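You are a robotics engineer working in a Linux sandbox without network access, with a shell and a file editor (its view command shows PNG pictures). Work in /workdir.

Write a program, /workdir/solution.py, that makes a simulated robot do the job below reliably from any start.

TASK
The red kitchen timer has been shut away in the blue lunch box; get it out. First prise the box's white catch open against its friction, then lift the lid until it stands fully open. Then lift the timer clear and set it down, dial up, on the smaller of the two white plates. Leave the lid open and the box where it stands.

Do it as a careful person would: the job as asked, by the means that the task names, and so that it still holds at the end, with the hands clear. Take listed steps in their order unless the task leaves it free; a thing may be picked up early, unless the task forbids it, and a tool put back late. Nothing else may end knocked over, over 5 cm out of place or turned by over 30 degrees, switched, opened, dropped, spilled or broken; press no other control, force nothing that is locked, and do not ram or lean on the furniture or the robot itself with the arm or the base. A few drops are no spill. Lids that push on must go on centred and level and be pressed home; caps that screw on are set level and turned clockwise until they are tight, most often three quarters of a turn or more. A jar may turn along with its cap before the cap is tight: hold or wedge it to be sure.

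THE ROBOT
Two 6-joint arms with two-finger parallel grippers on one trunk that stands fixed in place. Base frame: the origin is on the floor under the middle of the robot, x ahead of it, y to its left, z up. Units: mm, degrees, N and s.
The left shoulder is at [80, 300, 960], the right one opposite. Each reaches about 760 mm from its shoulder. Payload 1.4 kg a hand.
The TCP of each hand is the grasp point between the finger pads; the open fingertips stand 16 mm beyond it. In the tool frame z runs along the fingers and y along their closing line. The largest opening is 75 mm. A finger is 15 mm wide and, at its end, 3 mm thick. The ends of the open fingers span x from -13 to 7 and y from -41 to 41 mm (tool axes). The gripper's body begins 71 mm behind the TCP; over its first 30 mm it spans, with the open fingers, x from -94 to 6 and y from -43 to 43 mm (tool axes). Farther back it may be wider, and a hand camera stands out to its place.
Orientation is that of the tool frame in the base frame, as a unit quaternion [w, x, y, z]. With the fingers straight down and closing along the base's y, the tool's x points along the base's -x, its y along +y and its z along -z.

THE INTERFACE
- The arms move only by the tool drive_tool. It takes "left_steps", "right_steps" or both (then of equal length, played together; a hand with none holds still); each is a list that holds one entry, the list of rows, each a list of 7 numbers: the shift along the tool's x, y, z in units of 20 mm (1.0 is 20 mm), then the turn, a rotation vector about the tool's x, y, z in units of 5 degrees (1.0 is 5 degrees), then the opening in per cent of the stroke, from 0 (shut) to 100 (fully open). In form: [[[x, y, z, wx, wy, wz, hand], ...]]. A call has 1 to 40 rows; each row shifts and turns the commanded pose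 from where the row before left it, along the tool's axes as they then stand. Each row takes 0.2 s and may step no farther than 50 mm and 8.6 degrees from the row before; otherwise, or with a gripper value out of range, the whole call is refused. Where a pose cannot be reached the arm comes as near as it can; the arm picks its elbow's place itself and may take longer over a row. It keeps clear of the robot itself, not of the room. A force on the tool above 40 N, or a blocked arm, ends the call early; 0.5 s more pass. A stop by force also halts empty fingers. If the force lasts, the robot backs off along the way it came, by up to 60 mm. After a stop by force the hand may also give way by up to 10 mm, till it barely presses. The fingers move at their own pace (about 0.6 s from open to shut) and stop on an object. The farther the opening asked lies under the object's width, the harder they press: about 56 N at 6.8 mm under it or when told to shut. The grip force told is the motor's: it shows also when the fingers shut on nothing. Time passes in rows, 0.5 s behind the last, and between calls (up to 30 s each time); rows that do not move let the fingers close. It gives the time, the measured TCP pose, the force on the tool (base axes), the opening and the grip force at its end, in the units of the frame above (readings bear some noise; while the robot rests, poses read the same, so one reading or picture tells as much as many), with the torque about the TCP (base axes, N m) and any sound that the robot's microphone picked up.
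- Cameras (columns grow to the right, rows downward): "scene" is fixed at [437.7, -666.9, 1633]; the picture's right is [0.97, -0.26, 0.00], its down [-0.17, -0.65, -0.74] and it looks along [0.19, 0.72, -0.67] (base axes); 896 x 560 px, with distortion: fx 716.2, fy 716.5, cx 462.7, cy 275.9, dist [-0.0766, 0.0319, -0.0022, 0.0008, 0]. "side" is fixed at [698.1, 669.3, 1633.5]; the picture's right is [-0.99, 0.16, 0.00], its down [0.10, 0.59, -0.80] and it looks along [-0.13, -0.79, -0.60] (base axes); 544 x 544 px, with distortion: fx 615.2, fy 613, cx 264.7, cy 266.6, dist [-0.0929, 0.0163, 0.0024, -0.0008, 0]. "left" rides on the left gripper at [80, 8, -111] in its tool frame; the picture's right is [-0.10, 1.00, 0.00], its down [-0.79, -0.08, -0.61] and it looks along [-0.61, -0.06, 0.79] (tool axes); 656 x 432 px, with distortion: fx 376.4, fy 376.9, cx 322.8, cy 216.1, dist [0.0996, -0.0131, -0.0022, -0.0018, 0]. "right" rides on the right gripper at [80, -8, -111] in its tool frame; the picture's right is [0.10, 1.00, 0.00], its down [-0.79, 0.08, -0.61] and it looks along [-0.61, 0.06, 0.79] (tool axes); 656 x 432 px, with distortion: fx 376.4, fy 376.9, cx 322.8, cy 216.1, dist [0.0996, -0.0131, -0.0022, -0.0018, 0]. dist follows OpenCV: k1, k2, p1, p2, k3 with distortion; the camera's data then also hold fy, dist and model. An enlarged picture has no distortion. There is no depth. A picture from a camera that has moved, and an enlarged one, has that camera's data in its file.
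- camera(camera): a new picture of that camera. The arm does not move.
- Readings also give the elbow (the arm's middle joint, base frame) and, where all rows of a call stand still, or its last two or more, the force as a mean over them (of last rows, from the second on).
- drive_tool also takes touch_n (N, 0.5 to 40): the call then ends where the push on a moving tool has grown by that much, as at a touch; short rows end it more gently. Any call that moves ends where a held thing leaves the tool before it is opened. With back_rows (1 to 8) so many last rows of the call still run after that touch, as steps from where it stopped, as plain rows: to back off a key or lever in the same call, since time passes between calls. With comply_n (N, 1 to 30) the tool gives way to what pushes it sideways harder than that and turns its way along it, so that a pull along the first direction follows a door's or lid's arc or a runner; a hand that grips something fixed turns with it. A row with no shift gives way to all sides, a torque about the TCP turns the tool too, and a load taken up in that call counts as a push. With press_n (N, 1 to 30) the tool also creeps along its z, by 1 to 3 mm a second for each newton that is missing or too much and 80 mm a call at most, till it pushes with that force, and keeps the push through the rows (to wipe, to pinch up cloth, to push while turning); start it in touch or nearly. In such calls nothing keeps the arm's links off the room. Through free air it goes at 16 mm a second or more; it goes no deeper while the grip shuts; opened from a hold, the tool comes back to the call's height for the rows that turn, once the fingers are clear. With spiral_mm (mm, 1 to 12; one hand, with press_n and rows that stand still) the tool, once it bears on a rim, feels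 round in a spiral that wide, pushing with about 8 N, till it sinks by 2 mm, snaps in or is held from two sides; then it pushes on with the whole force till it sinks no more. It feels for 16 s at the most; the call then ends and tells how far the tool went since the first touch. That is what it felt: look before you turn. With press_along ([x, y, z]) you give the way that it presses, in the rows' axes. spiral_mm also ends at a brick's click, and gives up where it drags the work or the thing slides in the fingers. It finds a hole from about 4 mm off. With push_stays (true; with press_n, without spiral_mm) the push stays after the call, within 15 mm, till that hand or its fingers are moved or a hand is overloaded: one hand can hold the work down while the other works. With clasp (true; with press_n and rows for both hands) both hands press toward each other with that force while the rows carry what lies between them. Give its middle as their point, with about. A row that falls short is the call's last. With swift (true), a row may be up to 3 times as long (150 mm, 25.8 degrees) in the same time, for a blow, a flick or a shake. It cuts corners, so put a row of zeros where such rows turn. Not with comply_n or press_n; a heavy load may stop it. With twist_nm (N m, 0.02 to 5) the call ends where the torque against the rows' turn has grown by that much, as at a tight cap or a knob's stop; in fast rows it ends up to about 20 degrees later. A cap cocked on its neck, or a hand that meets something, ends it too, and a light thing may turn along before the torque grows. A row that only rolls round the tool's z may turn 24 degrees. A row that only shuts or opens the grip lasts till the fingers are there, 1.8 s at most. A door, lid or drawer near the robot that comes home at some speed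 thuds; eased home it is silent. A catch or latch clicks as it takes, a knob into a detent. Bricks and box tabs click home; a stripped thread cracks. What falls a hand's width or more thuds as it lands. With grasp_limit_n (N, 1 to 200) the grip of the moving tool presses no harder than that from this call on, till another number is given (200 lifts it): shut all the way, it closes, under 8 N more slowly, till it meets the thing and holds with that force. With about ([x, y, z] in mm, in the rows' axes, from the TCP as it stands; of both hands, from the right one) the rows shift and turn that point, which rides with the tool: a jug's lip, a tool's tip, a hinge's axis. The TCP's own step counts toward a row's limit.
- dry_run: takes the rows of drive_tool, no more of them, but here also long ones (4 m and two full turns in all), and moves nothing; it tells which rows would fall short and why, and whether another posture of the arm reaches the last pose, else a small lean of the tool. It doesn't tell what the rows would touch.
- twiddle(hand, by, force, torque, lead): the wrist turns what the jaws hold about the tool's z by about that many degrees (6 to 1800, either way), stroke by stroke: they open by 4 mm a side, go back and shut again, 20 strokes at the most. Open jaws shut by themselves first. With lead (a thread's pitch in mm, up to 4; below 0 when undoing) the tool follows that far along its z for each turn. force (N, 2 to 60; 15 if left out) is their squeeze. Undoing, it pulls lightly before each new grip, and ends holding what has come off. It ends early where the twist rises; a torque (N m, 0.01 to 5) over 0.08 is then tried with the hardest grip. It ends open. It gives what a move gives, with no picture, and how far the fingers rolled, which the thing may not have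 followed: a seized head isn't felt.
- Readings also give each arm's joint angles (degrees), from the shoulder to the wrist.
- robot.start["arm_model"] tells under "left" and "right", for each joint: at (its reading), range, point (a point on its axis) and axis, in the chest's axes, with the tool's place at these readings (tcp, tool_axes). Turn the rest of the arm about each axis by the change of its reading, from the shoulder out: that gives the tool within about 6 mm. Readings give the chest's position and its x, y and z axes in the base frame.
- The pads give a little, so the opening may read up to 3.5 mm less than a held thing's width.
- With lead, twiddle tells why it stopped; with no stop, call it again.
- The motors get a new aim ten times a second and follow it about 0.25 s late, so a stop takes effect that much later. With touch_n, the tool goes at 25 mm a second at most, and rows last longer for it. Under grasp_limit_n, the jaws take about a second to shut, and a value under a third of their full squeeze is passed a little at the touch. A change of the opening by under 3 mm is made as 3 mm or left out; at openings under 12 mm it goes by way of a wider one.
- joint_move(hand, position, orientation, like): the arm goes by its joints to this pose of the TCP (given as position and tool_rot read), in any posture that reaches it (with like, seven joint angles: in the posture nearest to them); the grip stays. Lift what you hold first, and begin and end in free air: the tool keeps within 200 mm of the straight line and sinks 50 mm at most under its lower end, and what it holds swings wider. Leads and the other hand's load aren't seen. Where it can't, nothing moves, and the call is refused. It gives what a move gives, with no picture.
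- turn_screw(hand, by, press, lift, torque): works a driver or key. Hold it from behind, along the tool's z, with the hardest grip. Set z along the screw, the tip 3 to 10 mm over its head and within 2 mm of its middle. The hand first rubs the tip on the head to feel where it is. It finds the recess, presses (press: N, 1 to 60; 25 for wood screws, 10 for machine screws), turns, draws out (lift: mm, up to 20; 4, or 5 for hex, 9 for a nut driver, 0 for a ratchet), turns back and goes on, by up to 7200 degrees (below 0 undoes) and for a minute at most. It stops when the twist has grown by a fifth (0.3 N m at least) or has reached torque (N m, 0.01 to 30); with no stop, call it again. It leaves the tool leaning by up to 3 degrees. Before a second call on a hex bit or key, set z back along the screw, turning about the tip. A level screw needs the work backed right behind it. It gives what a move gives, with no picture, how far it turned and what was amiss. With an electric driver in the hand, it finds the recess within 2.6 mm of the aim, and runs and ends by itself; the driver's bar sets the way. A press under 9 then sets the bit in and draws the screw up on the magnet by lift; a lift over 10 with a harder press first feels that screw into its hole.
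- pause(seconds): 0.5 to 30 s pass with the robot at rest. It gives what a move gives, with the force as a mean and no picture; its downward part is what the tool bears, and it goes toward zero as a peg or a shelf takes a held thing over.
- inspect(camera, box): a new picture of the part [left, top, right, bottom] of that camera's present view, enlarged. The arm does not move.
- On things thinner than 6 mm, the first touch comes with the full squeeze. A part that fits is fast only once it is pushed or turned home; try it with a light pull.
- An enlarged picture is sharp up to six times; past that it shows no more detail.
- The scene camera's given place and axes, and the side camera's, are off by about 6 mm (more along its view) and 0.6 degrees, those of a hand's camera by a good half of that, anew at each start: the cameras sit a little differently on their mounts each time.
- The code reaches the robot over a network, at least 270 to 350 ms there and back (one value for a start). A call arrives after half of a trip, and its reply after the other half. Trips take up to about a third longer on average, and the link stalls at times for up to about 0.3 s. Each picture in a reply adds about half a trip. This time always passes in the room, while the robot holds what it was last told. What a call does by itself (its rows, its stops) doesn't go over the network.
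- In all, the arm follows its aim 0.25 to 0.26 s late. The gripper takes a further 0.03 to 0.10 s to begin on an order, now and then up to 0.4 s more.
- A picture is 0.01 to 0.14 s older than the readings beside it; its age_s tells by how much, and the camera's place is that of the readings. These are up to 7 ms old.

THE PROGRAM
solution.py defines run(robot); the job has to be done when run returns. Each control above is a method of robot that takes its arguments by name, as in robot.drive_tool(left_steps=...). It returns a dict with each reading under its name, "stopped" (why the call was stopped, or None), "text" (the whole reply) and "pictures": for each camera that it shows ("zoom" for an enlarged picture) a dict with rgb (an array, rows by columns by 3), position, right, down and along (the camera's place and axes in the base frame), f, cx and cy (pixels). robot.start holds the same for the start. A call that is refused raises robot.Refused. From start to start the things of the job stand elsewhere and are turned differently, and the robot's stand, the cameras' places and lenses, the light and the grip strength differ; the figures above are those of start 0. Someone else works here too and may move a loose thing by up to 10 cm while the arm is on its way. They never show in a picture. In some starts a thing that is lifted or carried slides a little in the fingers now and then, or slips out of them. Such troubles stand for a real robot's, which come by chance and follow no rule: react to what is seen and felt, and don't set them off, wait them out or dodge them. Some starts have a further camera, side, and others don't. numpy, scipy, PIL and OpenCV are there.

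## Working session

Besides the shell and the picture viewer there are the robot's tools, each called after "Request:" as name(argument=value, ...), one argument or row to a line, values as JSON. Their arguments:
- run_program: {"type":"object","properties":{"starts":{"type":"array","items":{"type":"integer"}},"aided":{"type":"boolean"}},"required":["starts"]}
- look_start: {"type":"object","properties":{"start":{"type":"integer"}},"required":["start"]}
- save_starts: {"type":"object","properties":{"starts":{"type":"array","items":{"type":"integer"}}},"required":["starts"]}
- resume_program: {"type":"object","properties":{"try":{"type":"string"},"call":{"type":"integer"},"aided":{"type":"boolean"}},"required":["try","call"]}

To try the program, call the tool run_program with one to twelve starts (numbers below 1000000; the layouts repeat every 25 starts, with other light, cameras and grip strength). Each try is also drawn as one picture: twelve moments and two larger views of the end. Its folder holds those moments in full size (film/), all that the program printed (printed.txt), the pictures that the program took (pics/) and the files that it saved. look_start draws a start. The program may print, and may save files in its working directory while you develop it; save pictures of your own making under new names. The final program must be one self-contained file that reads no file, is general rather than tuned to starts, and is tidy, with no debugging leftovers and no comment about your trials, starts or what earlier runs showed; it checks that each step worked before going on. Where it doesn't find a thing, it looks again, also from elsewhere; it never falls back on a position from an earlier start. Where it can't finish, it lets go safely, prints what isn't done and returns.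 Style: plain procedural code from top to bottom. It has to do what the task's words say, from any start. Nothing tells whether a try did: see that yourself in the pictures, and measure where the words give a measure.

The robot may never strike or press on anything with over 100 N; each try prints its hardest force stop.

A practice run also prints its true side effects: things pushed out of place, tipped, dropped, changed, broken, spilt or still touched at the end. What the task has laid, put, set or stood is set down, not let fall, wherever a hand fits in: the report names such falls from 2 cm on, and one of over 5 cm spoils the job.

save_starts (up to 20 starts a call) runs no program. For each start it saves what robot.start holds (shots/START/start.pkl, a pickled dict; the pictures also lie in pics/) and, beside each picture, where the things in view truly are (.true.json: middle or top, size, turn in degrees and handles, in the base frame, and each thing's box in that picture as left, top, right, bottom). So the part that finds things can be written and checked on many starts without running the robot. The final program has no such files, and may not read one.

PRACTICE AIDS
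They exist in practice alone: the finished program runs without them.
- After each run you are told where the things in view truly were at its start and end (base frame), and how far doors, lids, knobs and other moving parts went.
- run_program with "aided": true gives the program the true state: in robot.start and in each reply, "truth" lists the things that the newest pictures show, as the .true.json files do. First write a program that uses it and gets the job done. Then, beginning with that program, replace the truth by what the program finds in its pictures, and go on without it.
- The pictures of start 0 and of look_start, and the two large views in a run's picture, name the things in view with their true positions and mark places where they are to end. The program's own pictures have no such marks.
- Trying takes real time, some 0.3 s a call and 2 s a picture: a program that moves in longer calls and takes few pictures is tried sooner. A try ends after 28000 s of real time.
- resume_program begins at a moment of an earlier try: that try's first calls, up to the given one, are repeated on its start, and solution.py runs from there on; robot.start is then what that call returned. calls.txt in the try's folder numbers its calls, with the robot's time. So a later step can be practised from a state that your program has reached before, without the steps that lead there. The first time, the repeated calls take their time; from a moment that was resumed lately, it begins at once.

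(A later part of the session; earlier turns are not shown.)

```bash
cd /workdir/dev; sed -n 330,680p main.py
```

```text
def at_height(picture, pixels, z):
    eye, directions = picture["pose"][:3, 3], rays(picture, pixels)
    return eye + directions * (z - eye[2]) / np.minimum(directions[:, 2:], -1e-6)


def sample(image, pixels):
    return map_coordinates(image, [pixels[..., 1], pixels[..., 0]], order=1, cval=np.nan)


def smooth(picture):
    return cv2.GaussianBlur(picture["rgb"].astype(np.float32), (0, 0), 0.7)


def blueness(picture):
    red, _, blue = cv2.split(smooth(picture))
    return (blue - red) / (blue + red + 20)


def redness(picture):
    red, green, _ = cv2.split(smooth(picture))
    return np.maximum(0, (red - green) / (red + green + 20))


def lightness(picture):
    return np.log(smooth(picture).mean(axis=2) + 8)


def blobs(mask):
    """Pixel lists of a mask's patches, the largest first."""
    mask = cv2.morphologyEx(mask.astype(np.uint8), cv2.MORPH_OPEN, np.ones((3, 3), np.uint8))
    _, labels, stats, _ = cv2.connectedComponentsWithStats(mask)
    order = 1 + np.argsort(-stats[1:, cv2.CC_STAT_AREA])[:6]
    return [np.argwhere(labels == label)[:, ::-1].astype(float) for label in order]


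# ---------------------------------------------------------------- outline fitting
# A part is (shape, score, spacing): shape(values) gives the corner points of a convex body, score is
# an image that is higher on the body than round it, and spacing is the step along its outline in pixels.
# A fourth entry may name corner points whose edges are to be left out.

def outline(picture, points, spacing):
    """Marks along a convex body's outline: their weights on its points, their pixels and outward normals."""
    seen = in_camera(picture, points)
    flat = picture["f"] * np.clip(seen[:, :2] / np.maximum(seen[:, 2:], 10), -3, 3)
    first = cv2.convexHull(flat.astype(np.float32), returnPoints=False).ravel()
    second = np.roll(first, -1)
    lengths = np.linalg.norm(flat[second] - flat[first], axis=1)
    ends = np.r_[0, np.cumsum(lengths)]
    marks = np.arange(spacing / 2, ends[-1], spacing)
    side = np.searchsorted(ends, marks) - 1
    share = (marks - ends[side]) / lengths[side]
    blend = np.zeros((len(marks), len(points)))
    blend[np.arange(len(marks)), first[side]] = 1 - share
    blend[np.arange(len(marks)), second[side]] = share
    pixels = project(picture, blend @ points)
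    along = project(picture, blend @ points + 0.01 * (points[second[side]] - points[first[side]])) - pixels
    return blend, pixels, np.c_[along[:, 1], -along[:, 0]] / (np.linalg.norm(along, axis=1)[:, None] + 1e-12)


def find_edges(picture, points, reach, score, spacing, left_out=()):
    """The steepest fall of the score across each mark of an outline, and how many marks lie in the picture."""
    blend, pixels, normals = outline(picture, points, spacing)
    offsets = np.arange(-reach - 3, reach + 3.01, 0.5)
    values = sample(score, pixels[:, None] + normals[:, None] * offsets[:, None])
    fall = -6 * gaussian_filter1d(values, 2, axis=1, order=1)[:, 6:-6]
    inside = np.isfinite(fall).all(axis=1) & ~blend[:, left_out].any(axis=1)
    fall = np.nan_to_num(fall)
    peak = fall[:, 1:-1].argmax(axis=1) + 1
    before, top, after = (fall[np.arange(len(peak)), peak + k] for k in (-1, 0, 1))
    found = inside & (top > 0.06) & (top >= before) & (top >= after)
    offset = offsets[6:-6][peak] + 0.25 * (before - after) / np.minimum(before - 2 * top + after, -1e-9)
    return blend[found], (pixels + normals * offset[:, None])[found], normals[found], max(inside.sum(), len(inside) / 2, 1)


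def fit_outlines(picture, parts, spread, start, reaches=(14, 9, 5, 3, 2)):
    """Values that lay the parts on their edges, and the share of each outline that matches."""
    spread, values = np.array(spread, float), np.array(start, float)

    def misses(trial):
        return [((project(picture, blend @ part[0](trial)) - pixels) * normals).sum(axis=1)
                for part, (blend, pixels, normals, _) in zip(parts, edges)]

    for reach in reaches:
        edges = [find_edges(picture, shape(values), reach, *rest) for shape, *rest in parts]
        values = values + least_squares(lambda step: np.concatenate(misses(values + step) + [(values + step - start) / spread]),
                                        0 * values, loss="cauchy", f_scale=reach / 3, x_scale=spread, max_nfev=15).x
    return values, [(abs(miss) < 1.3).sum() / edge[3] for miss, edge in zip(misses(values), edges)]


def best_slide(picture, parts, values, radius, probe):
    """The slide across the picture, in pixels, that puts the parts' outlines on the most contrast."""
    stride = max(1, probe // 2)
    slides = np.mgrid[-radius:radius + 1:stride, -radius:radius + 1:stride].reshape(2, -1).T
    total = np.zeros(len(slides))
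    for shape, score, spacing, *_ in parts:
        _, pixels, normals = outline(picture, shape(values), 2 * spacing)
        inner, outer = (sample(score, slides[:, None] + pixels + depth * normals) for depth in (-probe, probe))
        total += np.nansum(np.clip(inner - outer, -0.3, 0.3), axis=1)
    return slides[total.argmax()]


def fit_pose(picture, parts, spread, middle, radius, **options):
    """Slide the parts to where they show in a hand's picture, then fit; the first three values are their shift."""
    start = np.zeros(len(spread))
    pixel = project(picture, middle) + best_slide(picture, parts, start, radius, 5)
    start[:3] = picture["pose"][:3, 3] + rays(picture, pixel)[0] * in_camera(picture, middle)[0, 2] - middle
    return fit_outlines(picture, parts, spread, start, **options)


def calibrate(arm):
    """Find the error of the hand camera's place from where it shows the open fingertips."""
    picture = look(arm)
    picture["pose"] = frame(-arm["mount"]) @ picture["mounted"]
    fingers, darkness = [FINGERTIP * [1, side, 1] for side in (-1, 1)], -lightness(picture)
    parts = [(lambda values, finger=finger: finger - values, darkness, 1.5) for finger in fingers]
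    tips = np.array([finger[2] for finger in fingers])
    seen = project(picture, tips) + [best_slide(picture, [part], np.zeros(3), 28, 2) for part in parts]
    rough = least_squares(lambda values: (project(picture, tips - values) - seen).ravel(), np.zeros(3)).x
    values, shares = fit_outlines(picture, parts, [8, 8, 8], rough, (3, 2, 2))
    found = min(shares) > 0.42 and np.linalg.norm(values) < 18
    if found:
        arm["mount"] = values
    return found


# ---------------------------------------------------------------- finding things with the fixed cameras

def in_workspace(point):
    return 350 < point[0] < 950 and abs(point[1]) < 600


def box_in_room(picture):
    """Pose of the shut box with its catch side toward the robot, or None."""
    blue = blueness(picture)
    for pixels in blobs(blue > 0.2):
        points = at_height(picture, pixels, WORKTOP + 45)
        middle = (np.percentile(points, 2, axis=0) + np.percentile(points, 98, axis=0)) / 2
        if not in_workspace(middle) or len(pixels) * (in_camera(picture, middle)[0, 2] / picture["f"]) ** 2 < 4000:
            continue

        def placed(values):
            return frame(np.r_[middle[:2] + values[:2], WORKTOP], turn([0, 0, values[2]]))

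        parts = [(lambda values: carry(placed(values), SHUT_BOX), blue, 3)]
        fits = [fit_outlines(picture, parts, [25, 25, 25], [0, 0, yaw], (22, 14, 8, 4, 3, 2)) for yaw in (0, -30, 30)]
        values, (share,) = max(fits, key=lambda fit: fit[1][0])
        if share > 0.35 and abs(values[2]) < 60:
            return placed(values)
    return None


def plate_in_room(picture, last_seen=None):
    """Foot of the small plate: the circle of its size that is lighter than its surroundings all round."""
    light, cell = lightness(picture), 4.0
    xs, ys = np.arange(220, 1080, cell), np.arange(-730, 730, cell)
    grid = np.stack(np.meshgrid(xs, ys, [WORKTOP + PLATE_RIM], indexing="ij"), axis=-1)
    plan = sample(light, project(picture, grid)).reshape(len(xs), len(ys))
    border = 30

    def slid(point):
        i, j = np.round(point[:2] / cell).astype(int) + border
        return plan[i:i + len(xs) - 2 * border, j:j + len(ys) - 2 * border]

    contrasts = np.nan_to_num([slid(inner) - slid(outer) for inner, outer in zip(circle(PLATE_RADIUS - 8, 0), circle(PLATE_RADIUS + 8, 0))])
    merit = np.clip(contrasts, -0.4, 0.4).mean(axis=0)
    if last_seen is not None:
        merit[np.linalg.norm(grid[border:-border, border:-border, 0] - last_seen, axis=2) > 150] = 0
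    i, j = np.unravel_index(merit.argmax(), merit.shape)
    foot = np.array([xs[i + border], ys[j + border], WORKTOP])
    parts = [(lambda values: (PLATE * [values[2], values[2], 1]) + foot + [values[0], values[1], 0], light, 3)]
    values, (share,) = fit_outlines(picture, parts, [10, 10, 0.03], [0, 0, 1], (6, 3, 2))
    if merit.max() < 0.22 or share < 0.55 or abs(values[2] - 1) > 0.06:
        return None
    return foot + [values[0], values[1], 0]


def timer_in_room(picture):
    """Rough foot of the timer from its red cap, or None."""
    for pixels in blobs(redness(picture) > 0.42):
        middle = at_height(picture, (pixels.min(axis=0) + pixels.max(axis=0)) / 2, WORKTOP + 60)[0]
        area = len(pixels) * (in_camera(picture, middle)[0, 2] / picture["f"]) ** 2
        if in_workspace(middle) and 400 < area < 4500:
            return np.r_[middle[:2], WORKTOP + BOX_FLOOR]
    return None


def glance(robot, finder, *hints):
    """What the first fixed camera that shows the thing tells of it, or None."""
    for name in ("scene", "side"):
        if name in robot.start["pictures"]:
            picture = dict(robot.camera(camera=name)["pictures"][name])
            picture["pose"] = camera_pose(picture)
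            found = finder(picture, *hints)
            if found is not None:
                return found
    return None


def survey(arms, name, finder, *hints):
    """Ask the fixed cameras; where they do not show the thing, take the arms out of the way and ask again."""
    for attempt in range(3):
        found = glance(arms[0]["robot"], finder, *hints)
        if found is not None:
            return found
        for arm in arms:
            withdraw(arm)
            if attempt:
                move(arm, [frame([-30, 0.4 * arm["home"][1, 3], 0]) @ rest_pose(arm)])
    raise Halt("the %s was not found" % name)


# ---------------------------------------------------------------- finding things with a hand camera

def catch_swing(angle):
    return swing(CATCH_PIVOT, [0, -angle, 0])


def lid_swing(angle):
    return swing(HINGE, [0, angle, 0])


def displaced(pose, middle, values):
    return frame(values[:3]) @ swing(middle, values[3:6]) @ pose


def see_shut_box(picture, box, angle):
    """Pose of the shut box and the angle of its catch as the picture shows them, or None."""
    blue, middle = blueness(picture), carry(box, CATCH_PIVOT)
    parts = [(lambda values: carry(displaced(box, middle, values), SHUT_BOX), blue, 5, GLOSSY_TOP),
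             (lambda values: carry(displaced(box, middle, values) @ catch_swing(angle + values[6]), CATCH), -blue, 2)]
    values, shares = fit_pose(picture, parts, [12, 12, 12, 4, 4, 4, 15], middle, 120, reaches=(24, 16, 10, 6, 3, 2))
    if shares[0] < 0.45 or shares[1] < 0.6:
        return None
    return displaced(box, middle, values), angle + values[6]


def see_open_box(picture, box):
    """Pose of the open box and the angle of its lid as the picture shows them, or None."""
    blue, middle = blueness(picture), carry(box, [0, 0, BOX_RIM])
    parts = [(lambda values: carry(displaced(box, middle, values), TUB), blue, 4),
             (lambda values: carry(displaced(box, middle, values) @ lid_swing(LID_OPEN + values[6]), LID), blue, 4),
             (lambda values: carry(displaced(box, middle, values) @ catch_swing(CATCH_OPEN), CATCH), -blue, 3)]
    values, shares = fit_pose(picture, parts, [12, 12, 12, 3, 3, 3, 5], middle, 50)
    if shares[0] < 0.3 or shares[1] < 0.2:
        return None
    return displaced(box, middle, values), LID_OPEN + values[6]


def see_timer(picture, foot):
    """Foot of the upright timer, which is expected about here, from its red cap; or None."""
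    red, cap = redness(picture), TIMER_CAP + foot
    values, (share,) = fit_pose(picture, [(lambda values: cap + values, red, 2)], [20, 20, 20], cap.mean(axis=0), 130, reaches=(9, 6, 4, 3, 2))
    core = np.nan_to_num(sample(red, project(picture, (cap + cap.mean(axis=0)) / 2 + values)))
    return foot + values if share > 0.45 and np.percentile(core, 80) > 0.3 and abs(values[2]) < 45 else None


def resting_timer(picture, pixel, lean):
    """Pose of a timer that leans by this rotation vector, rests on the worktop and shows its cap at this pixel."""
    axes = turn(lean)
    height = 2 + CAP_BASE * axes[2, 2] + TIMER_RADIUS * np.hypot(*axes[:2, 2])
    return frame(at_height(picture, pixel, WORKTOP + height)[0] - CAP_BASE * axes[:, 2], axes)


def match_timer(picture, red, pixel, lean):
    """Paint the red parts of a resting timer and slide them over the picture. Gives the best likeness, its pixel and the lean."""
    pose, image = resting_timer(picture, pixel, lean), np.zeros(red.shape, np.uint8)
    eye = carry(np.linalg.inv(pose), picture["pose"][:3, 3])[2]
    for body, shade in sorted(TIMER_BANDS, key=lambda band: -abs(np.clip(eye, *band[0][[0, -1], 2]) - eye)):
        cv2.fillConvexPoly(image, cv2.convexHull(np.int32(16 * project(picture, carry(pose, body)))), shade, shift=4)
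    painted = cv2.getRectSubPix(cv2.GaussianBlur(image, (0, 0), 1.2).astype(np.float32), (161, 161), pixel)
    _, likeness, _, corner = cv2.minMaxLoc(cv2.matchTemplate(cv2.getRectSubPix(red, (241, 241), pixel), painted, cv2.TM_CCORR_NORMED))
    return likeness, pixel + corner - 40, lean


def see_fallen_timer(picture):
    """Pose of a timer that leans or lies anywhere in the picture, or None."""
    red = cv2.GaussianBlur(np.clip(redness(picture) - 0.08, 0, 0.3), (0, 0), 1.0)
    for pixels in blobs(red > 0.14):
        pixel, lean = pixels.mean(axis=0), np.zeros(3)
        if len(pixels) < 100 or not in_workspace(at_height(picture, pixel, WORKTOP + CAP_BASE)[0]):
            continue
        for count, step in ((8, 12), (2, 6), (2, 2)):
            leans = lean + step * np.mgrid[-count:count + 1, -count:count + 1, :1].reshape(3, -1).T
            fits = [match_timer(picture, red, pixel, lean) for lean in leans if np.linalg.norm(lean) < 97]
            likeness, pixel, lean = max(fits, key=lambda fit: fit[0])
        if likeness > 0.82:
            return resting_timer(picture, pixel, lean)
    return None


def see_plate(picture, plate):
    """Pose of the small plate as the picture shows it, or None. Several tilts of the hand are tried."""
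    light, under_camera, fits = lightness(picture), np.r_[picture["pose"][:2, 3], WORKTOP], []
    for tilt in (0, -4, 4, -8, 8, -12, 12):
        pose = swing(under_camera, tilt * picture["pose"][:3, 0]) @ frame(plate)
        middle = carry(pose, [0, 0, PLATE_RIM])
        parts = [(lambda values: carry(displaced(pose, middle, values), PLATE), light, 3)]
        values, (share,) = fit_pose(picture, parts, [15, 15, 15, 4, 4, 0.01], middle, 44, reaches=(18, 12, 8, 5, 3, 2))
        fits.append((share, displaced(pose, middle, values)))
    share, seen = max(fits, key=lambda fit: fit[0])
    return seen if share > 0.6 and np.linalg.norm(seen[:3, 3] - plate) < 80 else None


# ---------------------------------------------------------------- opening the box

def upright(pose):
    return frame([pose[0, 3], pose[1, 3], WORKTOP], turn([0, 0, heading(pose)]))


def prepare(arm):
    """Calibrate the hand's camera, against other backgrounds if need be, and bring the hand to rest."""
    if not arm["mount"].any() and not calibrate(arm):
        for pitch in (15, 30, 45):
            move(arm, [tool(rest_pose(arm)[:3, 3], pitch)], opening=FULL_OPENING)
            if calibrate(arm):
                break
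    withdraw(arm)


def see_catch(picture, box, angle):
    """Like see_shut_box, but also tries other angles of the catch than the expected one."""
    for guess in (angle, 0, CATCH_OPEN / 2, CATCH_OPEN):
        seen = see_shut_box(picture, box, guess)
        if seen is not None:
            return seen
    return None


def face_box(arms):
    """Bring the nearer hand before the shut box. Gives that arm and the box's pose."""
    for _ in range(4):
        box = survey(arms, "lunch box", box_in_room)
        arm = nearest_arm(arms, box[:3, 3])
        prepare(arm)
        settle(arm, [leaning(arm, carry(box, [-150, 0, 115]), 28, heading(box))], within=5)
        again = glance(arm["robot"], box_in_room)
        if again is not None and level_gap(again[:3, 3], box[:3, 3]) > 10:
            box = again
        seen = see_catch(look(arm), box, 0)
        if seen is not None and np.linalg.norm(seen[0][:3, 3] - box[:3, 3]) < 70:
            correct(arm, seen[0], box)
            return arm, box
        withdraw(arm)
    raise Halt("the lunch box did not show in the hand's camera")


def swing_catch(arm, box, angle):
    """Pinch the catch by its sides and turn it one stroke about its pivot.

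    Gives the angle it should have now, and where the hand felt the pivot at the stroke's end.
```

```bash
cd /workdir/dev; sed -n 680,1030p main.py
```

```text
    Gives the angle it should have now, and where the hand felt the pivot at the stroke's end.
    """
    sine = np.sin(np.radians(angle))
    pinch = box @ tool([-87 - 5 * sine, 0, 50 - 8 * sine], 41)
    settle(arm, [frame(-8 * box[:3, 0]) @ pinch])
    move(arm, [pinch], step=4, free=False)
    grip(arm, 0, grasp_limit_n=30)
    held = np.linalg.inv(box) @ true_pose(arm)
    if abs(arm["width"] - CATCH_WIDTH) < 3.5:
        stroke = min(39.0, CATCH_OPEN + 2 - angle)
        move(arm, [box @ catch_swing(part) @ held for part in np.linspace(0, stroke, int(stroke / 3) + 2)[1:]], free=False)
        angle = min(angle + stroke, CATCH_OPEN)
    felt = carry(true_pose(arm) @ np.linalg.inv(held), CATCH_PIVOT)
    grip(arm, CATCH_GAP)
    move(arm, [frame(-12 * box[:3, 0]) @ true_pose(arm)])
    return angle, felt


def prop(angle, point, along, pitch):
    """Tool pose in the box frame at which a point of the lid lies that far along the fingers' slanting edges."""
    return tool(carry(lid_swing(angle), point), pitch) @ frame(-FINGER_CORNER - along * FINGER_SLANT)


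def lift_lid(arm, box, drift):
    """Raise the lid by its tab, then carry it by its rim on both fingers until it tips back.

    Drift is how much farther off the box seems to the hand when the hand is pitched up.
    """
    path = [prop(angle, LID_TAB, along, pitch) for angle, along, pitch in ((0, 20, 55), (8, 20, 55), (12, 17, 64), (16, 15, 74))]
    path += [prop(angle, LID_RIM, np.interp(angle, [20, 25, 45, 65], [6, 8.5, 15, 22]), 80) for angle in range(20, 86, 5)]
    path = [box @ frame([drift * (pitch_of(pose) - 41) / 33, 0, 0]) @ pose for pose in path]
    settle(arm, [frame(-10 * box[:3, 0]) @ path[0]], opening=CATCH_GAP)
    move(arm, path[:1], step=4, free=False)
    move(arm, path[1:], step=7, free=False)
    move(arm, [leaning(arm, carry(box, [-20, 0, 170]), 70, heading(box))])


def open_box(arms, undone):
    """Open the catch and then the lid, looking after every stroke. Gives the box's pose."""
    arm, box = face_box(arms)
    angle, felt, drift = 0.0, None, 0.0
    for _ in range(10):
        settle(arm, [box @ tool([-112 - angle / 10, 0, 52], 42)], within=3, opening=CATCH_GAP)
        seen = see_catch(look(arm), box, angle)
        if seen is None:
            withdraw(arm)
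            (arm, box), felt = face_box(arms), None
            continue
        if felt is not None:
            drift = np.clip((felt - carry(seen[0], CATCH_PIVOT)) @ box[:3, 0], -8, 8)
        box, angle, felt = upright(seen[0]), seen[1], None
        correct(arm, seen[0], box)
        if angle < CATCH_OPEN - 7:
            angle, felt = swing_catch(arm, box, angle)
            continue
        undone.discard("open the catch")
        lift_lid(arm, box, drift)
        drift += 3
        for place, pitch in (([-135, 0, 130], 34), ([-165, 0, 130], 26)):
            settle(arm, [leaning(arm, carry(box, place), pitch, heading(box))], within=5, opening=FULL_OPENING)
            seen = see_open_box(look(arm), box)
            if seen is not None and seen[1] > LID_OPEN - 8:
                undone.discard("open the lid")
                return upright(seen[0])
    raise Halt("the lunch box did not come open")


# ---------------------------------------------------------------- moving the timer

def hold_pose(arm, foot, pitch):
    return tool(foot + [0, 0, TIMER_GRIP], pitch, bearing(arm, foot))


def hover_pose(arm, foot, pitch, rise):
    return leaning(arm, foot + [0, 0, TIMER_GRIP + rise], pitch, bearing(arm, foot)) @ frame([0, 0, 0], turn([0, 0, arm["roll"]]))


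def view(arm, foot, back=135, up=125, pitch=34, yaw=None):
    """Look down at a place on the worktop from before and above it."""
    yaw = bearing(arm, foot) if yaw is None else yaw
    settle(arm, [leaning(arm, foot + turn([0, 0, yaw]) @ [-back, 0, up], pitch, yaw)], within=4, opening=FULL_OPENING)
    return look(arm)


def follow_plate(robot, plate):
    """The plate's new place where the fixed cameras show that it has moved, by more than they differ; else the old one."""
    seen = glance(robot, plate_in_room, plate)
    return seen if seen is not None and level_gap(seen, plate) > 20 else plate


def sight_plate(arms, arm, plate):
    """Look at the plate with the hand's camera and correct the arm by it. Gives the plate's present place."""
    for stance in ((135, 125, 34), (135, 125, 34), (175, 140, 26)):
        picture = view(arm, plate, *stance)
        plate = follow_plate(arm["robot"], plate)
        seen = see_plate(picture, plate)
        if seen is not None and level_gap(seen[:3, 3], plate) < 38:
            correct(arm, seen, frame(plate))
            break
        withdraw(arm)
        plate = survey(arms, "small plate", plate_in_room, plate)
    return plate


def hold_pitch(arm, *feet):
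    """The steepest pitch at which the arm can hold the timer at all these places, or None."""
    for pitch in HOLD_PITCHES:
        if all(reaches(arm, hold_pose(arm, foot, pitch)) for foot in feet):
            return pitch
    return None


def plate_spot(arm, plate, pitch, farthest):
    """The place on the plate nearest to its middle that the arm reaches at this pitch, or None."""
    toward = turn([0, 0, bearing(arm, plate)])[:, 0]
    for offset in range(0, farthest + 1, 3):
        spot = plate - offset * toward + [0, 0, PLATE_FLOOR]
        if reaches(arm, hold_pose(arm, spot, pitch)):
            return spot
    return None


def handover_spot(arms, arm, pitch, plate, box):
    """The roomiest place between box and plate that both arms reach, no nearer to the worktop's edge than the box's front; or None."""
    spots = np.mgrid[box[0, 3] - 69:box[0, 3] + 40:5, box[1, 3]:plate[1]:50j, WORKTOP:WORKTOP:1j].reshape(3, -1).T
    body = carry(box, np.vstack([TUB, carry(catch_swing(CATCH_OPEN), CATCH), carry(lid_swing(LID_OPEN), LID)]))
    hull = cv2.convexHull(body[:, :2].astype(np.float32))
    room = np.array([min(-cv2.pointPolygonTest(hull, (float(spot[0]), float(spot[1])), True) - 10, level_gap(spot, plate) - PLATE_RADIUS)
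                     for spot in spots])
    for index in np.argsort(-room)[:120:4]:
        spot = spots[index]
        if room[index] > 44 and reaches(arm, hold_pose(arm, spot, pitch)) and all(hold_pitch(other, spot) for other in arms):
            return spot
    return None


def destination(arms, arm, pitch, plate, box):
    """Where this arm is to stand the timer: well on the plate, or else where the other arm can take it on; or None."""
    spot = plate_spot(arm, plate, pitch, 39)
    if spot is None:
        spot = handover_spot(arms, arm, pitch, plate, box)
    return plate_spot(arm, plate, pitch, 54) if spot is None else spot


def holding(arm):
    return abs(arm["width"] - 2 * TIMER_RADIUS) < 10 and arm["squeeze"] > 10


def close_on(arm, goal, run_up):
    """Move in along the fingers and shut them if the hand has arrived. Whether it now holds the timer."""
    settle(arm, [goal @ frame([0, 0, -run_up]), goal], step=10, within=3)
    if np.linalg.norm(gap(true_pose(arm), goal)[:3]) < 9:
        grip(arm, 0, grasp_limit_n=200)
    arm["unloaded"] = arm["bias"]
    return holding(arm)


def pick(arm, timer, pitch):
    """Close in on the timer under the camera's eye and grip it. Gives its foot, or None."""
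    for _ in range(3):
        expected, timer = timer, see_timer(view(arm, timer, 45, 105, pitch - 8), timer)
        if timer is None:
            return None
        if np.linalg.norm(timer - expected) < 10:
            break
    return timer if close_on(arm, hover_pose(arm, timer, pitch, 0), 22) else None


def fallen_grasp(arm, timer):
    """Hand pose across the body of a timer that leans, or on the two ends of one that lies; None where it is out of reach."""
    axis, middle = timer[:3, 2], carry(timer, [0, 0, TIMER_RADIUS]) + [0, 0, 3]
    for pitch in HOLD_PITCHES:
        _, level, ahead = tool(middle, pitch, bearing(arm, middle))[:3, :3].T
        closing = np.cross(axis, ahead) if axis[2] > 0.7 else axis
        closing = closing if closing @ level > 0 else -closing
        axes = np.c_[np.cross(closing, ahead), closing, np.cross(np.cross(closing, ahead), closing)]
        pose = frame(middle, axes / np.linalg.norm(axes, axis=0))
        if pitch_of(pose) < HOLD_PITCHES[-1] + 2 and reaches(arm, pose):
            return pose
    return None


def pick_fallen(arm, timer):
    """Grip a timer that leans or lies and lift it far enough to be rolled. Gives the place of its foot once upright, or None."""
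    goal = fallen_grasp(arm, timer)
    timer = see_fallen_timer(view(arm, np.r_[goal[:2, 3], WORKTOP], 80, 115, 34, heading(goal)))
    goal = None if timer is None else fallen_grasp(arm, timer)
    if goal is None or not close_on(arm, goal, 55):
        return None
    foot = goal[:3, 3] + [0, 0, 35 - TIMER_GRIP]
    move(arm, [frame([0, 0, 12]) @ goal @ frame([0, 0, -12]), hover_pose(arm, foot, HOLD_PITCHES[-1], 0)], step=10)
    arm["roll"] = 90 * round(goal[:3, 1] @ timer[:3, 2])
    return foot


def set_down(arm, spot, pitch):
    """Lower the timer and hand its weight over until the hand no longer follows; then ease the push."""
    for depth in range(3, 40, 7):
        before = true_pose(arm)[2, 3]
        moved = move(arm, [hover_pose(arm, spot, pitch, -depth)], step=3, free=False, bias=arm["unloaded"])
        if not moved or not holding(arm) or before - true_pose(arm)[2, 3] < 3:
            break
    move(arm, [hover_pose(arm, true_pose(arm)[:3, 3], pitch, -TIMER_GRIP - 3)], free=False)


def let_go(arm):
    """Open the hand, draw it back along its fingers and level it."""
    grip(arm, FULL_OPENING)
    back, arm["roll"] = true_pose(arm) @ frame([0, 0, -70]), 0.0
    move(arm, [back, leaning(arm, back[:3, 3] + [0, 0, 10], pitch_of(back), bearing(arm, back[:3, 3]))], step=12)


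def transport(arms, arm, timer, pitch, plate, box):
    """Lift the gripped timer, take it sideways clear of the lid and set it down, following the plate if that has moved.

    Gives the place where it was set down, or None where it slipped out on the way.
    """
    local = carry(np.linalg.inv(box), timer)
    in_box = abs(local[0]) < 70 and abs(local[1]) < 105
    rise, spot = BOX_RIM + 17 if in_box else PLATE_RIM + 18, timer
    settle(arm, [hover_pose(arm, timer, pitch, rise)], within=6, step=10)
    for attempt in range(4):
        before, plate = plate, follow_plate(arm["robot"], plate)
        target = destination(arms, arm, pitch, plate, box)
        if target is None or not holding(arm) or attempt and plate is before:
            break
        spot, path = target, [hover_pose(arm, target, pitch, 34)]
        if in_box and not attempt:
            x, y, _ = carry(np.linalg.inv(box), spot)
            path.insert(0, hover_pose(arm, carry(box, [min(x, local[0]), np.clip(y, -158, 158), local[2]]), pitch, rise))
        move(arm, path, step=16)
    if holding(arm):
        set_down(arm, spot, pitch)
    arm["bias"] = arm["unloaded"]
    return spot if holding(arm) else None


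def find_timer(arms, arm, expected, plate, box):
    """Pose of the timer as the hand's camera shows it: where it is expected, where the fixed cameras see it, or in box or plate."""
    seen = see_timer(view(arm, expected), expected)
    if seen is not None:
        return frame(seen)
    for place in (expected, box[:3, 3], plate):
        for other in arms:
            withdraw(other)
        hint = glance(arm["robot"], timer_in_room)
        place = place if hint is None else hint
        picture = view(arm, place)
        seen = see_timer(picture, place)
        timer = see_fallen_timer(picture) if seen is None else frame(seen)
        if timer is not None:
            return timer
    raise Halt("the timer was not found")


def move_timer(arms, plate, box):
    """Carry the timer to the plate's middle, in two legs where one arm does not reach that far, and again if it slips."""
    arm, foot, spot = nearest_arm(arms, box[:3, 3]), carry(box, [0, 0, BOX_FLOOR]), None
    for _ in range(10):
        plate = sight_plate(arms, arm, plate)
        timer = find_timer(arms, arm, foot, plate, box)
        foot, standing = timer[:3, 3], timer[2, 2] > 0.999
        if spot is not None and standing and level_gap(foot, plate) < 38:
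            return
        able = [other for other in arms if (hold_pitch(other, foot) if standing else fallen_grasp(other, timer)) is not None]
        if not able:
            raise Halt("the timer is out of reach")
        chosen = nearest_arm(able, plate if standing else arm["points"][0])
        if chosen is not arm:
            withdraw(arm)
            arm = chosen
            prepare(arm)
            continue
        spot = destination(arms, arm, HOLD_PITCHES[-1], plate, box)
        if spot is None:
            raise Halt("no hand reaches both the timer and the plate")
        pitch = standing and hold_pitch(arm, foot, spot) or HOLD_PITCHES[-1]
        gripped, spot = pick(arm, foot, pitch) if standing else pick_fallen(arm, timer), None
        if gripped is not None:
            spot = transport(arms, arm, gripped, pitch, plate, box)
            foot = np.r_[true_pose(arm)[:2, 3], WORKTOP + BOX_FLOOR]
        let_go(arm)
    raise Halt("the timer did not come to stand on the plate")


def stand_clear(arm):
    """Set down what the hand still holds, let go and withdraw."""
    if holding(arm):
        here = true_pose(arm)
        set_down(arm, np.r_[here[:2, 3], WORKTOP + PLATE_FLOOR], min(pitch_of(here), HOLD_PITCHES[-1]))
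    if arm["opening"] == 0:
        let_go(arm)
    withdraw(arm)


def run(robot):
    arms = [new_arm(robot, "right"), new_arm(robot, "left")]
    undone = {"open the catch", "open the lid", "stand the timer on the small plate"}
    try:
        plate = survey(arms, "small plate", plate_in_room)
        box = open_box(arms, undone)
        move_timer(arms, plate, box)
        print("Done: the lunch box stands open and the timer is on the small plate.")
    except (Halt, robot.Refused) as reason:
        print("Stopped, as %s. Not done: %s." % (reason, ", ".join(sorted(undone))))
    for arm in arms:
        try:
            stand_clear(arm)
        except (Halt, robot.Refused) as reason:
            print("The %s hand could not withdraw, as %s." % (arm["hand"], reason))
```

```bash
cd /workdir; ls runs | tail -15; cat dev/dbg2.py; cat dev/drop.py; cat runs/021_start69/dbg.txt | tail -60
```

```text
020_start60
020_start63
020_start64
021_start53
021_start54
021_start56
021_start59
021_start65
021_start66
021_start67
021_start68
021_start69
021_start75
021_start76
021_start77


# ======== development wrappers
import pickle, time as _time
np.set_printoptions(precision=1,suppress=True,linewidth=200)
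import builtins
_DBG=open('dbg.txt','w')
def _p(*a,**k):
    k.setdefault('file',_DBG); k['flush']=True; builtins.print(*a,**k)
LOG=[]; G=globals(); STATE={'truth':{}, 'calls':0}
ZOOM=False
def _keep(tag,picture,**extra):
    LOG.append((tag,picture,extra))
def _truth(r):
    for t in r.get('truth',[]) or []: STATE['truth'][t['name']]=t
def _tr():
    T=STATE['truth']; o=[]
    for k,n in (('lunch box catch','c'),('lunch box lid','l')):
        if k in T: o.append('%s=%.0f'%(n,T[k]['now']))
    for k,n in (('lunch box','box'),('kitchen timer','tim'),('crumby side plate','pl')):
        if k in T: o.append('%s=%s'%(n,[int(v) for v in T[k]['centre']]+[int(T[k]['yaw'])]+([T[k]['tilt']] if T[k]['tilt'] else [])))
    return ' '.join(o)
def _pose(p):
    return '%s p%.0f y%.0f'%(p[:3,3],np.degrees(np.arccos(-p[2,2])),heading(p))
class _Robot:
    def __init__(s,r): s.r=r; s.start=r.start; s.Refused=r.Refused; _truth(r.start)
    def __getattr__(s,n):
        def f(**k):
            rep=getattr(s.r,n)(**k); STATE['calls']+=1; _truth(rep); STATE['t']=rep.get('time'); STATE['rep']=rep
            if rep.get('stopped') or 'out of reach' in rep['text']: _p('  !! call',STATE['calls'],rep['stopped'],rep['text'][:200].replace('\n',' | '))
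            for l in rep['text'].split('\n'):
                if 'sound' in l or 'microphone' in l: _p('  ~~ call',STATE['calls'],l[:120])
            if n=='camera' and k['camera'] in('scene','side'):
                p=dict(rep['pictures'][k['camera']]); p['pose']=camera_pose(p); _keep(k['camera'],p)
            return rep
        return f
def _wrap(name,after):
    f=G[name]
    def g(*a,**k):
        r=f(*a,**k); after(r,*a,**k); return r
    G[name]=g
FIT=[None]
_wrap('fit_outlines',lambda r,*a,**k:FIT.__setitem__(0,r))
def _fit(): return '%s %s'%(FIT[0][0],(100*np.array(FIT[0][1])).astype(int))
_wrap('look',lambda r,arm:_keep('%s%d'%(arm['hand'][0],STATE['calls']),r,tcp=true_pose(arm),truth=dict(STATE['truth'])))
def _seen(name):
    def after(r,picture,*a):
        LOG[-1][2].setdefault('fits',[]).append((name,a,r))
        _p('%3d'%STATE['calls'],name,'FAIL' if r is None else 'ok',_fit(),'' if r is None else (r if name=='see_timer' else ('%.0f'%r[1] if isinstance(r,tuple) else r[:3,3])),_tr() if name!='see_timer' else '')
    return after
for n in ('see_shut_box','see_open_box','see_timer','see_plate'): _wrap(n,_seen(n))
def _fallen(r,picture):
    LOG[-1][2].setdefault('fits',[]).append(('see_fallen_timer',(),r))
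    _p('%3d'%STATE['calls'],'see_fallen','FAIL' if r is None else ('mid',carry(r,[0,0,31]),'axis',100*r[:3,2]),_tr())
_wrap('see_fallen_timer',_fallen)
_wrap('calibrate',lambda r,arm:_p('calibrate',arm['hand'],r,_fit()))
_wrap('correct',lambda r,arm,*a:_p('    shift',arm['error']))
(lambda r,arms,n,*f:_p('%3d'%STATE['calls'],'survey',n,r if r.ndim==1 else (r[:3,3],round(heading(r),1))))
_wrap('grip',lambda r,arm,o,**k:_p('%3d'%STATE['calls'],'grip',o,'->',arm['width'],_pose(true_pose(arm)),'F',STATE['rep'][arm['hand']+'_contact_force']))
_wrap('destination',lambda r,arms,arm,pitch,p,*a:_p('dest',arm['hand'],pitch,r,'' if r is None else 'off %.0f'%level_gap(r,p)))
_wrap('glance',lambda r,robot,f,*a:_p('%3d'%STATE['calls'],'glance',f.__name__,LOG[-1][0],r if r is None or r.ndim==1 else r[:3,3],_fit()))
_wrap('lift_lid',lambda r,arm,box,drift:_p('lifted, drift %.1f'%drift))
VERB=open('moves.txt','w')
def _mv(r,arm,goals,*a,**k):
    _p('%3d'%STATE['calls'],arm['hand'][0],'goal',_pose(goals[-1]),'miss',gap(goals[-1],true_pose(arm)),'bias',arm['bias'],'q',arm['joints'],'F',STATE['rep'].get(arm['hand']+'_contact_force'),'w',arm['width'],file=VERB,flush=True)
_wrap('move',_mv)
_run=run
def run(robot):
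    try: _run(_Robot(robot))
    finally:
        _p('calls',STATE['calls'],'time',STATE.get('t'))
        for t,p,e in LOG: p['rgb']=np.asarray(p['rgb'])
        pickle.dump(LOG,open('log.pkl','wb'))

# ======== development only: let the timer fall part-way to test the recovery
DROP={'armed':False,'done':False,'y':None}
_transport=transport
def transport(arms,arm,timer,pitch,plate,box):
    if not DROP['done']:
        rng=np.random.default_rng(int(abs(arm['robot'].start['left_position'][0]*1000+arm['robot'].start['right_position'][1]*777)))
        DROP.update(armed=True,box=box,y=rng.uniform(85,175))
    return _transport(arms,arm,timer,pitch,plate,box)
_move2=move
def move(arm,goals,**k):
    if DROP['armed'] and holding(arm):
        inv=np.linalg.inv(DROP['box']); a=true_pose(arm)
        for i,g in enumerate(goals):
            ya=(inv@a)[1,3]; yb=(inv@g)[1,3]
            if ya<DROP['y']+3 and DROP['y']<=yb+3: break
            a=g
        else: return _move2(arm,goals,**k)
        if 1:
            _move2(arm,list(goals[:i])+[nudge(a,gap(a,g)*np.clip((DROP['y']-ya)/(yb-ya),0.01,1))],**k)
            DROP.update(armed=False,done=True)
            grip(arm,75)
            arm['robot'].pause(seconds=2); arm['robot'].camera(camera='scene')
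            _p('DROPPED at %.0f'%DROP['y'],_tr())
            return False
    return _move2(arm,goals,**k)
 31 see_shut_box ok [ 1.6  0.3 -0.5  0.1 -0.6  0.2 -1.4] [96 99] 69 c=70 l=-0 box=[625, -120, 921, -90] tim=[625, -120, 921, -90] pl=[601, 143, 910, -177]
    shift [2.2 5.2 1.6 1.5 0.4 6.1]
lifted, drift -0.9
 38 see_open_box ok [ 7.8  3.1 -2.5 -0.3 -0.5  1.1  3.3] [57 43  6] 108 c=70 l=105 box=[630, -121, 921, -89] tim=[630, -121, 921, -89] pl=[601, 143, 910, -177]
 42 glance plate_in_room scene [599.8 148.2 900. ] [3.8 6.2 1. ] [100]
 42 see_plate ok [-14.   -1.8  29.  -31.8  36.9   0. ] [45] [595.5 149.3 900.9] c=70 l=105 box=[630, -121, 921, -89] tim=[630, -121, 921, -89] pl=[601, 143, 910, -177]
    shift [ 3.3  3.2 -1.6  0.9  0.6  5.7]
 45 see_timer ok [-0.5 -6.5 -1.4] [94] [ 627.  -119.7  902.6] 
dest right 58 [588.3 138.8 906. ] off 15
 49 see_timer ok [ 0.6  2.1 -0.3] [92] [ 627.6 -117.5  902.3] 
 52 grip 0 -> 61.4 [ 627.2 -117.   938.8] p58 y18 F [-0.6, -0.9, 0.6]
 55 glance plate_in_room scene [599.8 148.1 900. ] [3.8 6.1 1. ] [100]
dest right 58 [588.3 138.8 906. ] off 15
 57 grip 75 -> 75.0 [ 604.6   -6.7 1014.7] p59 y28 F [-3.8, -1.9, -1.4]
DROPPED at 107 c=70 l=105 box=[631, -122, 921, -88] tim=[606, 9, 933, -71, 57] pl=[601, 143, 910, -178]
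 60 glance plate_in_room scene [600.1 148.5 900. ] [ 4.1 -1.5  1. ] [93]
dest right 58 [588.3 138.8 906. ] off 15
 61 grip 75.0 -> 75.0 [ 605.3   -5.9 1016.3] p60 y28 F [-2.0, -1.5, -0.9]
 66 glance plate_in_room scene [600.1 148.6 900. ] [ 4.1 -1.4  1. ] [93]
 66 see_plate ok [-15.4  31.4 -13.9   4.2  -0.9  -0. ] [11] [600.3 149.3 899.7] c=70 l=105 box=[631, -122, 921, -88] tim=[606, 9, 933, -71, 57] pl=[601, 143, 910, -178]
    shift [ 3.4  2.3 -0.9  1.   0.5  5.4]
 70 see_timer FAIL [-39.7 -13.8  27.8] [18]  
 73 glance timer_in_room scene [604.   45.7 904. ] [-39.7 -13.8  27.8] [18]
 77 see_timer FAIL [  5.8 -29.6   6.8] [17]  
 77 see_fallen ('mid', array([593.9,  15.6, 943.9]), 'axis', array([ 2.8, 88.3, 46.9])) c=70 l=105 box=[631, -122, 921, -88] tim=[606, 9, 933, -71, 57] pl=[601, 143, 910, -178]
dest right 58 [588.3 138.8 906. ] off 15
 80 see_fallen ('mid', array([594.3,  21.6, 944.3]), 'axis', array([ 2.9, 86.6, 49.9])) c=70 l=105 box=[631, -122, 921, -88] tim=[606, 9, 933, -71, 57] pl=[601, 143, 910, -178]
 87 grip 75.0 -> 74.5 [600.1  25.9 959.8] p49 y-1 F [-1.7, -1.9, 10.0]
 94 glance plate_in_room scene [600.4 153.4 900. ] [ 4.4 -0.6  1. ] [92]
 94 see_plate ok [-24.5   1.4 -11.6  24.8  -3.1   0. ] [20] [599.7 153.3 900.8] c=70 l=105 box=[621, -145, 921, -71] tim=[628, 19, 932, -52, 51] pl=[602, 148, 910, -174]
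    shift [ 3.2 -1.6 -1.4  1.1  0.7  5.6]
 97 see_timer FAIL [-3.3 -2.1  1.2] [19]  
100 glance timer_in_room scene [628.1  53.3 904. ] [-3.3 -2.1  1.2] [19]
104 see_timer FAIL [ 35.3 -16.7  -6.8] [22]  
104 see_fallen ('mid', array([611.8,  18.4, 945. ]), 'axis', array([ 8.9, 82.7, 55.5])) c=70 l=105 box=[621, -145, 921, -71] tim=[628, 19, 932, -52, 51] pl=[602, 148, 910, -174]
dest right 58 [586.  136.8 906. ] off 18
107 see_fallen ('mid', array([613. ,  27.8, 945.3]), 'axis', array([ 6. , 80.8, 58.6])) c=70 l=105 box=[621, -145, 921, -71] tim=[628, 19, 932, -52, 51] pl=[602, 148, 910, -174]
109 grip 0 -> 62.3 [614.   28.5 947.3] p49 y-5 F [-0.7, -0.9, -0.3]
  !! call 111 stopped in row 12 (right hand): the held thing left the tool; the commanded pose is now the measured one time: 200.1 | left_position: [397.8, 299.0, 994.3] | left_tool_rot: [0.132, 0.001, 0.991, 0.0] | left_contact_force: [0.0, -0.4, -0.2] | left_moment: [-0.02, 0.01, -0.03] | left_gripper_width: 75.0 | left_gripper
112 glance plate_in_room scene [600.3 153.4 900. ] [0.3 7.4 1. ] [100]
dest right 58 [586.  136.8 906. ] off 18
113 grip 75.0 -> 74.9 [ 614.6   31.1 1015.3] p60 y-6 F [0.2, 0.1, 0.4]
118 glance plate_in_room scene [600.3 153.4 900. ] [0.3 7.4 1. ] [100]
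118 see_plate ok [-28.9   4.8  -4.6  -4.8  -7.7  -0. ] [11] [599.8 148.3 899.8] c=70 l=105 box=[619, -158, 921, -68] tim=[632, -6, 917, -5] pl=[601, 148, 910, -174]
    shift [ 2.3 -1.3 -1.6  1.   0.8  5.8]
122 see_timer ok [ 19.1 -39.8  -7. ] [95] [633.4  -9.2 897. ] 
calibrate left True [-1.4  4.7  3.6] [45 64]
130 glance plate_in_room scene [600.3 153.3 900. ] [0.3 7.3 1. ] [100]
130 see_plate ok [ 28.6   0.5  25.1  -0.8 -10.3  -0. ] [47] [599.7 148.9 899.4] c=70 l=105 box=[619, -158, 921, -68] tim=[632, -6, 917, -5] pl=[601, 148, 910, -174]
    shift [ -4.  -15.6   0.3  -0.    2.6  -1.7]
133 see_timer ok [-6.5  5.1  5.8] [85] [626.9  -4.1 902.8] 
dest left 58 [599.8 148.3 906. ] off 0
136 see_timer ok [ 0.4 -5.3 -0.3] [79] [627.3  -9.4 902.5] 
139 grip 0 -> 0.0 [627.9 -11.2 940.5] p49 y-29 F [-6.1, 4.3, -0.2]
140 grip 75.0 -> 75.0 [628.  -12.3 940.5] p49 y-29 F [1.9, -0.4, 1.2]
145 glance plate_in_room scene [600.3 153.2 900. ] [0.3 7.2 1. ] [100]
145 see_plate ok [12.5 14.2 34.9  6.5 -6.2  0. ] [42] [600.5 150.6 899.4] c=70 l=105 box=[619, -158, 921, -68] tim=[696, 27, 917, 2] pl=[601, 148, 910, -174]
    shift [ -5.5 -17.8   0.3  -0.2   2.6  -1.7]
148 see_timer ok [79.1 27.9 -9. ] [55] [706.   23.8 893.8] 
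calls 150 time 264.9
```

```bash
cd /workdir; cat runs/021_start53/dbg.txt | tail -40; cat dev/sm.py
```

```text
 31 grip 0 -> 39.7 [ 610.8 -178.8  945.9] p41 y-1 F [-4.2, 0.1, -0.2]
 33 grip 57.0 -> 56.6 [ 605.6 -178.3  933.3] p72 y-1 F [1.0, 0.3, 1.7]
 38 see_shut_box ok [ 2.4 -1.1 -0.2 -0.1 -0.7  0.5 -1.1] [95 99] 69 c=69 l=-0 box=[672, -170, 921, -89] tim=[672, -170, 921, -89] pl=[665, 80, 910, -90]
    shift [50.7 -5.6 -3.2  4.7  0.9  1.6]
lifted, drift -2.0
 45 see_open_box ok [ 2.2  2.3 -0.4 -0.4 -0.   1.1  3.7] [57 56 15] 109 c=69 l=105 box=[675, -170, 921, -89] tim=[674, -171, 921, -89] pl=[665, 80, 910, -90]
 49 glance plate_in_room scene [699.7  73.1 900. ] [-0.3  3.1  1. ] [100]
 49 see_plate ok [-61.3 -10.1  67.5  -8.6  -6.9   0. ] [24] [700.8  73.7 903.2] c=69 l=105 box=[675, -170, 921, -89] tim=[674, -171, 921, -89] pl=[665, 80, 910, -90]
    shift [51.4 -4.2 -4.3  5.1  0.9  0.9]
 53 see_timer ok [-1.5 -3.2 -2.7] [99] [ 704.7 -182.4  901.3] 
dest right 58 [684.1  64.1 906. ] off 18
 56 see_timer ok [ 1.2  1.4 -0.3] [94] [ 705.9 -180.9  900.9] 
 58 grip 0 -> 61.0 [ 706.2 -181.2  940.4] p58 y11 F [-7.4, -1.0, -0.3]
 61 glance plate_in_room scene [699.7  73.1 900. ] [-0.3 -0.9  1. ] [100]
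dest right 58 [684.1  64.1 906. ] off 18
 63 grip 75 -> 74.9 [ 694.1  -74.  1009. ] p59 y19 F [-3.3, -2.0, -1.3]
DROPPED at 105 c=69 l=105 box=[675, -170, 921, -88] tim=[659, -114, 935, 3, 90] pl=[665, 80, 910, -90]
 66 glance plate_in_room scene [699.7  73.1 900. ] [-0.3  3.1  1. ] [100]
dest right 58 [684.1  64.1 906. ] off 18
 67 grip 75.0 -> 74.9 [ 694.2  -73.5 1009.7] p59 y19 F [-3.3, -3.2, -1.1]
 73 glance plate_in_room scene [699.7  73.1 900. ] [-0.3  3.1  1. ] [100]
 73 see_plate ok [-19.8  -0.3  68.1   8.5  -6.8   0. ] [40] [700.4  72.4 900. ] c=69 l=105 box=[675, -170, 921, -88] tim=[659, -114, 935, 3, 90] pl=[665, 80, 910, -90]
    shift [50.2 -2.6 -4.4  5.1  1.1  1.2]
 77 see_timer FAIL [ 71.3 -64.7 -82.6] [18]  
 81 glance timer_in_room side None [ 71.3 -64.7 -82.6] [18]
 84 see_timer FAIL [ 43.6 -60.3 -64.6] [14]  
 84 see_fallen ('mid', array([ 693.8, -134. ,  933. ]), 'axis', array([   2.2, -100. ,   -0. ])) c=69 l=105 box=[675, -170, 921, -88] tim=[659, -114, 935, 3, 90] pl=[665, 80, 910, -90]
dest right 58 [684.1  64.1 906. ] off 18
 87 see_fallen ('mid', array([ 695.6, -137.6,  934.1]), 'axis', array([  0. , -99.9,   3.5])) c=69 l=105 box=[675, -170, 921, -88] tim=[659, -114, 935, 3, 90] pl=[665, 80, 910, -90]
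 90 grip 0 -> 61.6 [ 694.6 -136.4  935.8] p45 y0 F [4.4, 1.7, 3.0]
 93 glance plate_in_room scene [699.9  73.  900. ] [-0.1  3.   1. ] [100]
dest right 58 [684.1  64.1 906. ] off 18
 95 glance plate_in_room scene [699.8  72.7 900. ] [-4.2 -5.3  1. ] [73]
dest right 58 [684.1  64.1 906. ] off 18
 99 grip 75.0 -> 74.2 [688.5  65.  952.1] p61 y120 F [2.4, 1.2, 2.5]
104 glance plate_in_room scene [699.7  72.9 900. ] [-0.3  2.9  1. ] [97]
104 see_plate ok [ 93.7 -47.7   9.    1.7  -9.    0. ] [19] [701.2  70.6 899.6] c=69 l=105 box=[675, -170, 921, -88] tim=[629, 52, 926, -3, 4] pl=[665, 80, 910, -90]
    shift [48.6  1.1 -3.6  5.2  1.2  1.3]
107 see_timer ok [-1.5 -6.  -6. ] [71] [686.2  57.9 898. ] 
calls 109 time 207.7
import glob,sys,re
for d in sorted(sum([glob.glob('../runs/'+a) for a in sys.argv[1:]],[])):
    T=open(d+'/dbg.txt').read(); o=[]
    for l in T.split('\n'):
        m=re.match(r'\s*(\d+) grip (\S+) -> (\S+)',l)
        if m: o.append('g%.0f'%float(m[3]))
        elif 'FAIL' in l or 'False' in l: o.append('FAIL:'+' '.join(l.split()[:2]))
        elif '!!' in l: o.append('STOP'+l.split()[2])
        elif '~~' in l: o.append('~'+l[10:60])
        elif l.startswith('dest'): o.append(l.split()[1][0]+l.split()[2]+':'+l.split()[-1])
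        elif l.startswith('lifted'): o.append('lid%s'%l.split()[-1])
    e=[l for l in T.split('\n') if 'shift' in l]
    print(d[8:],' '.join(o),e[3][10:] if len(e)>3 else '')
```

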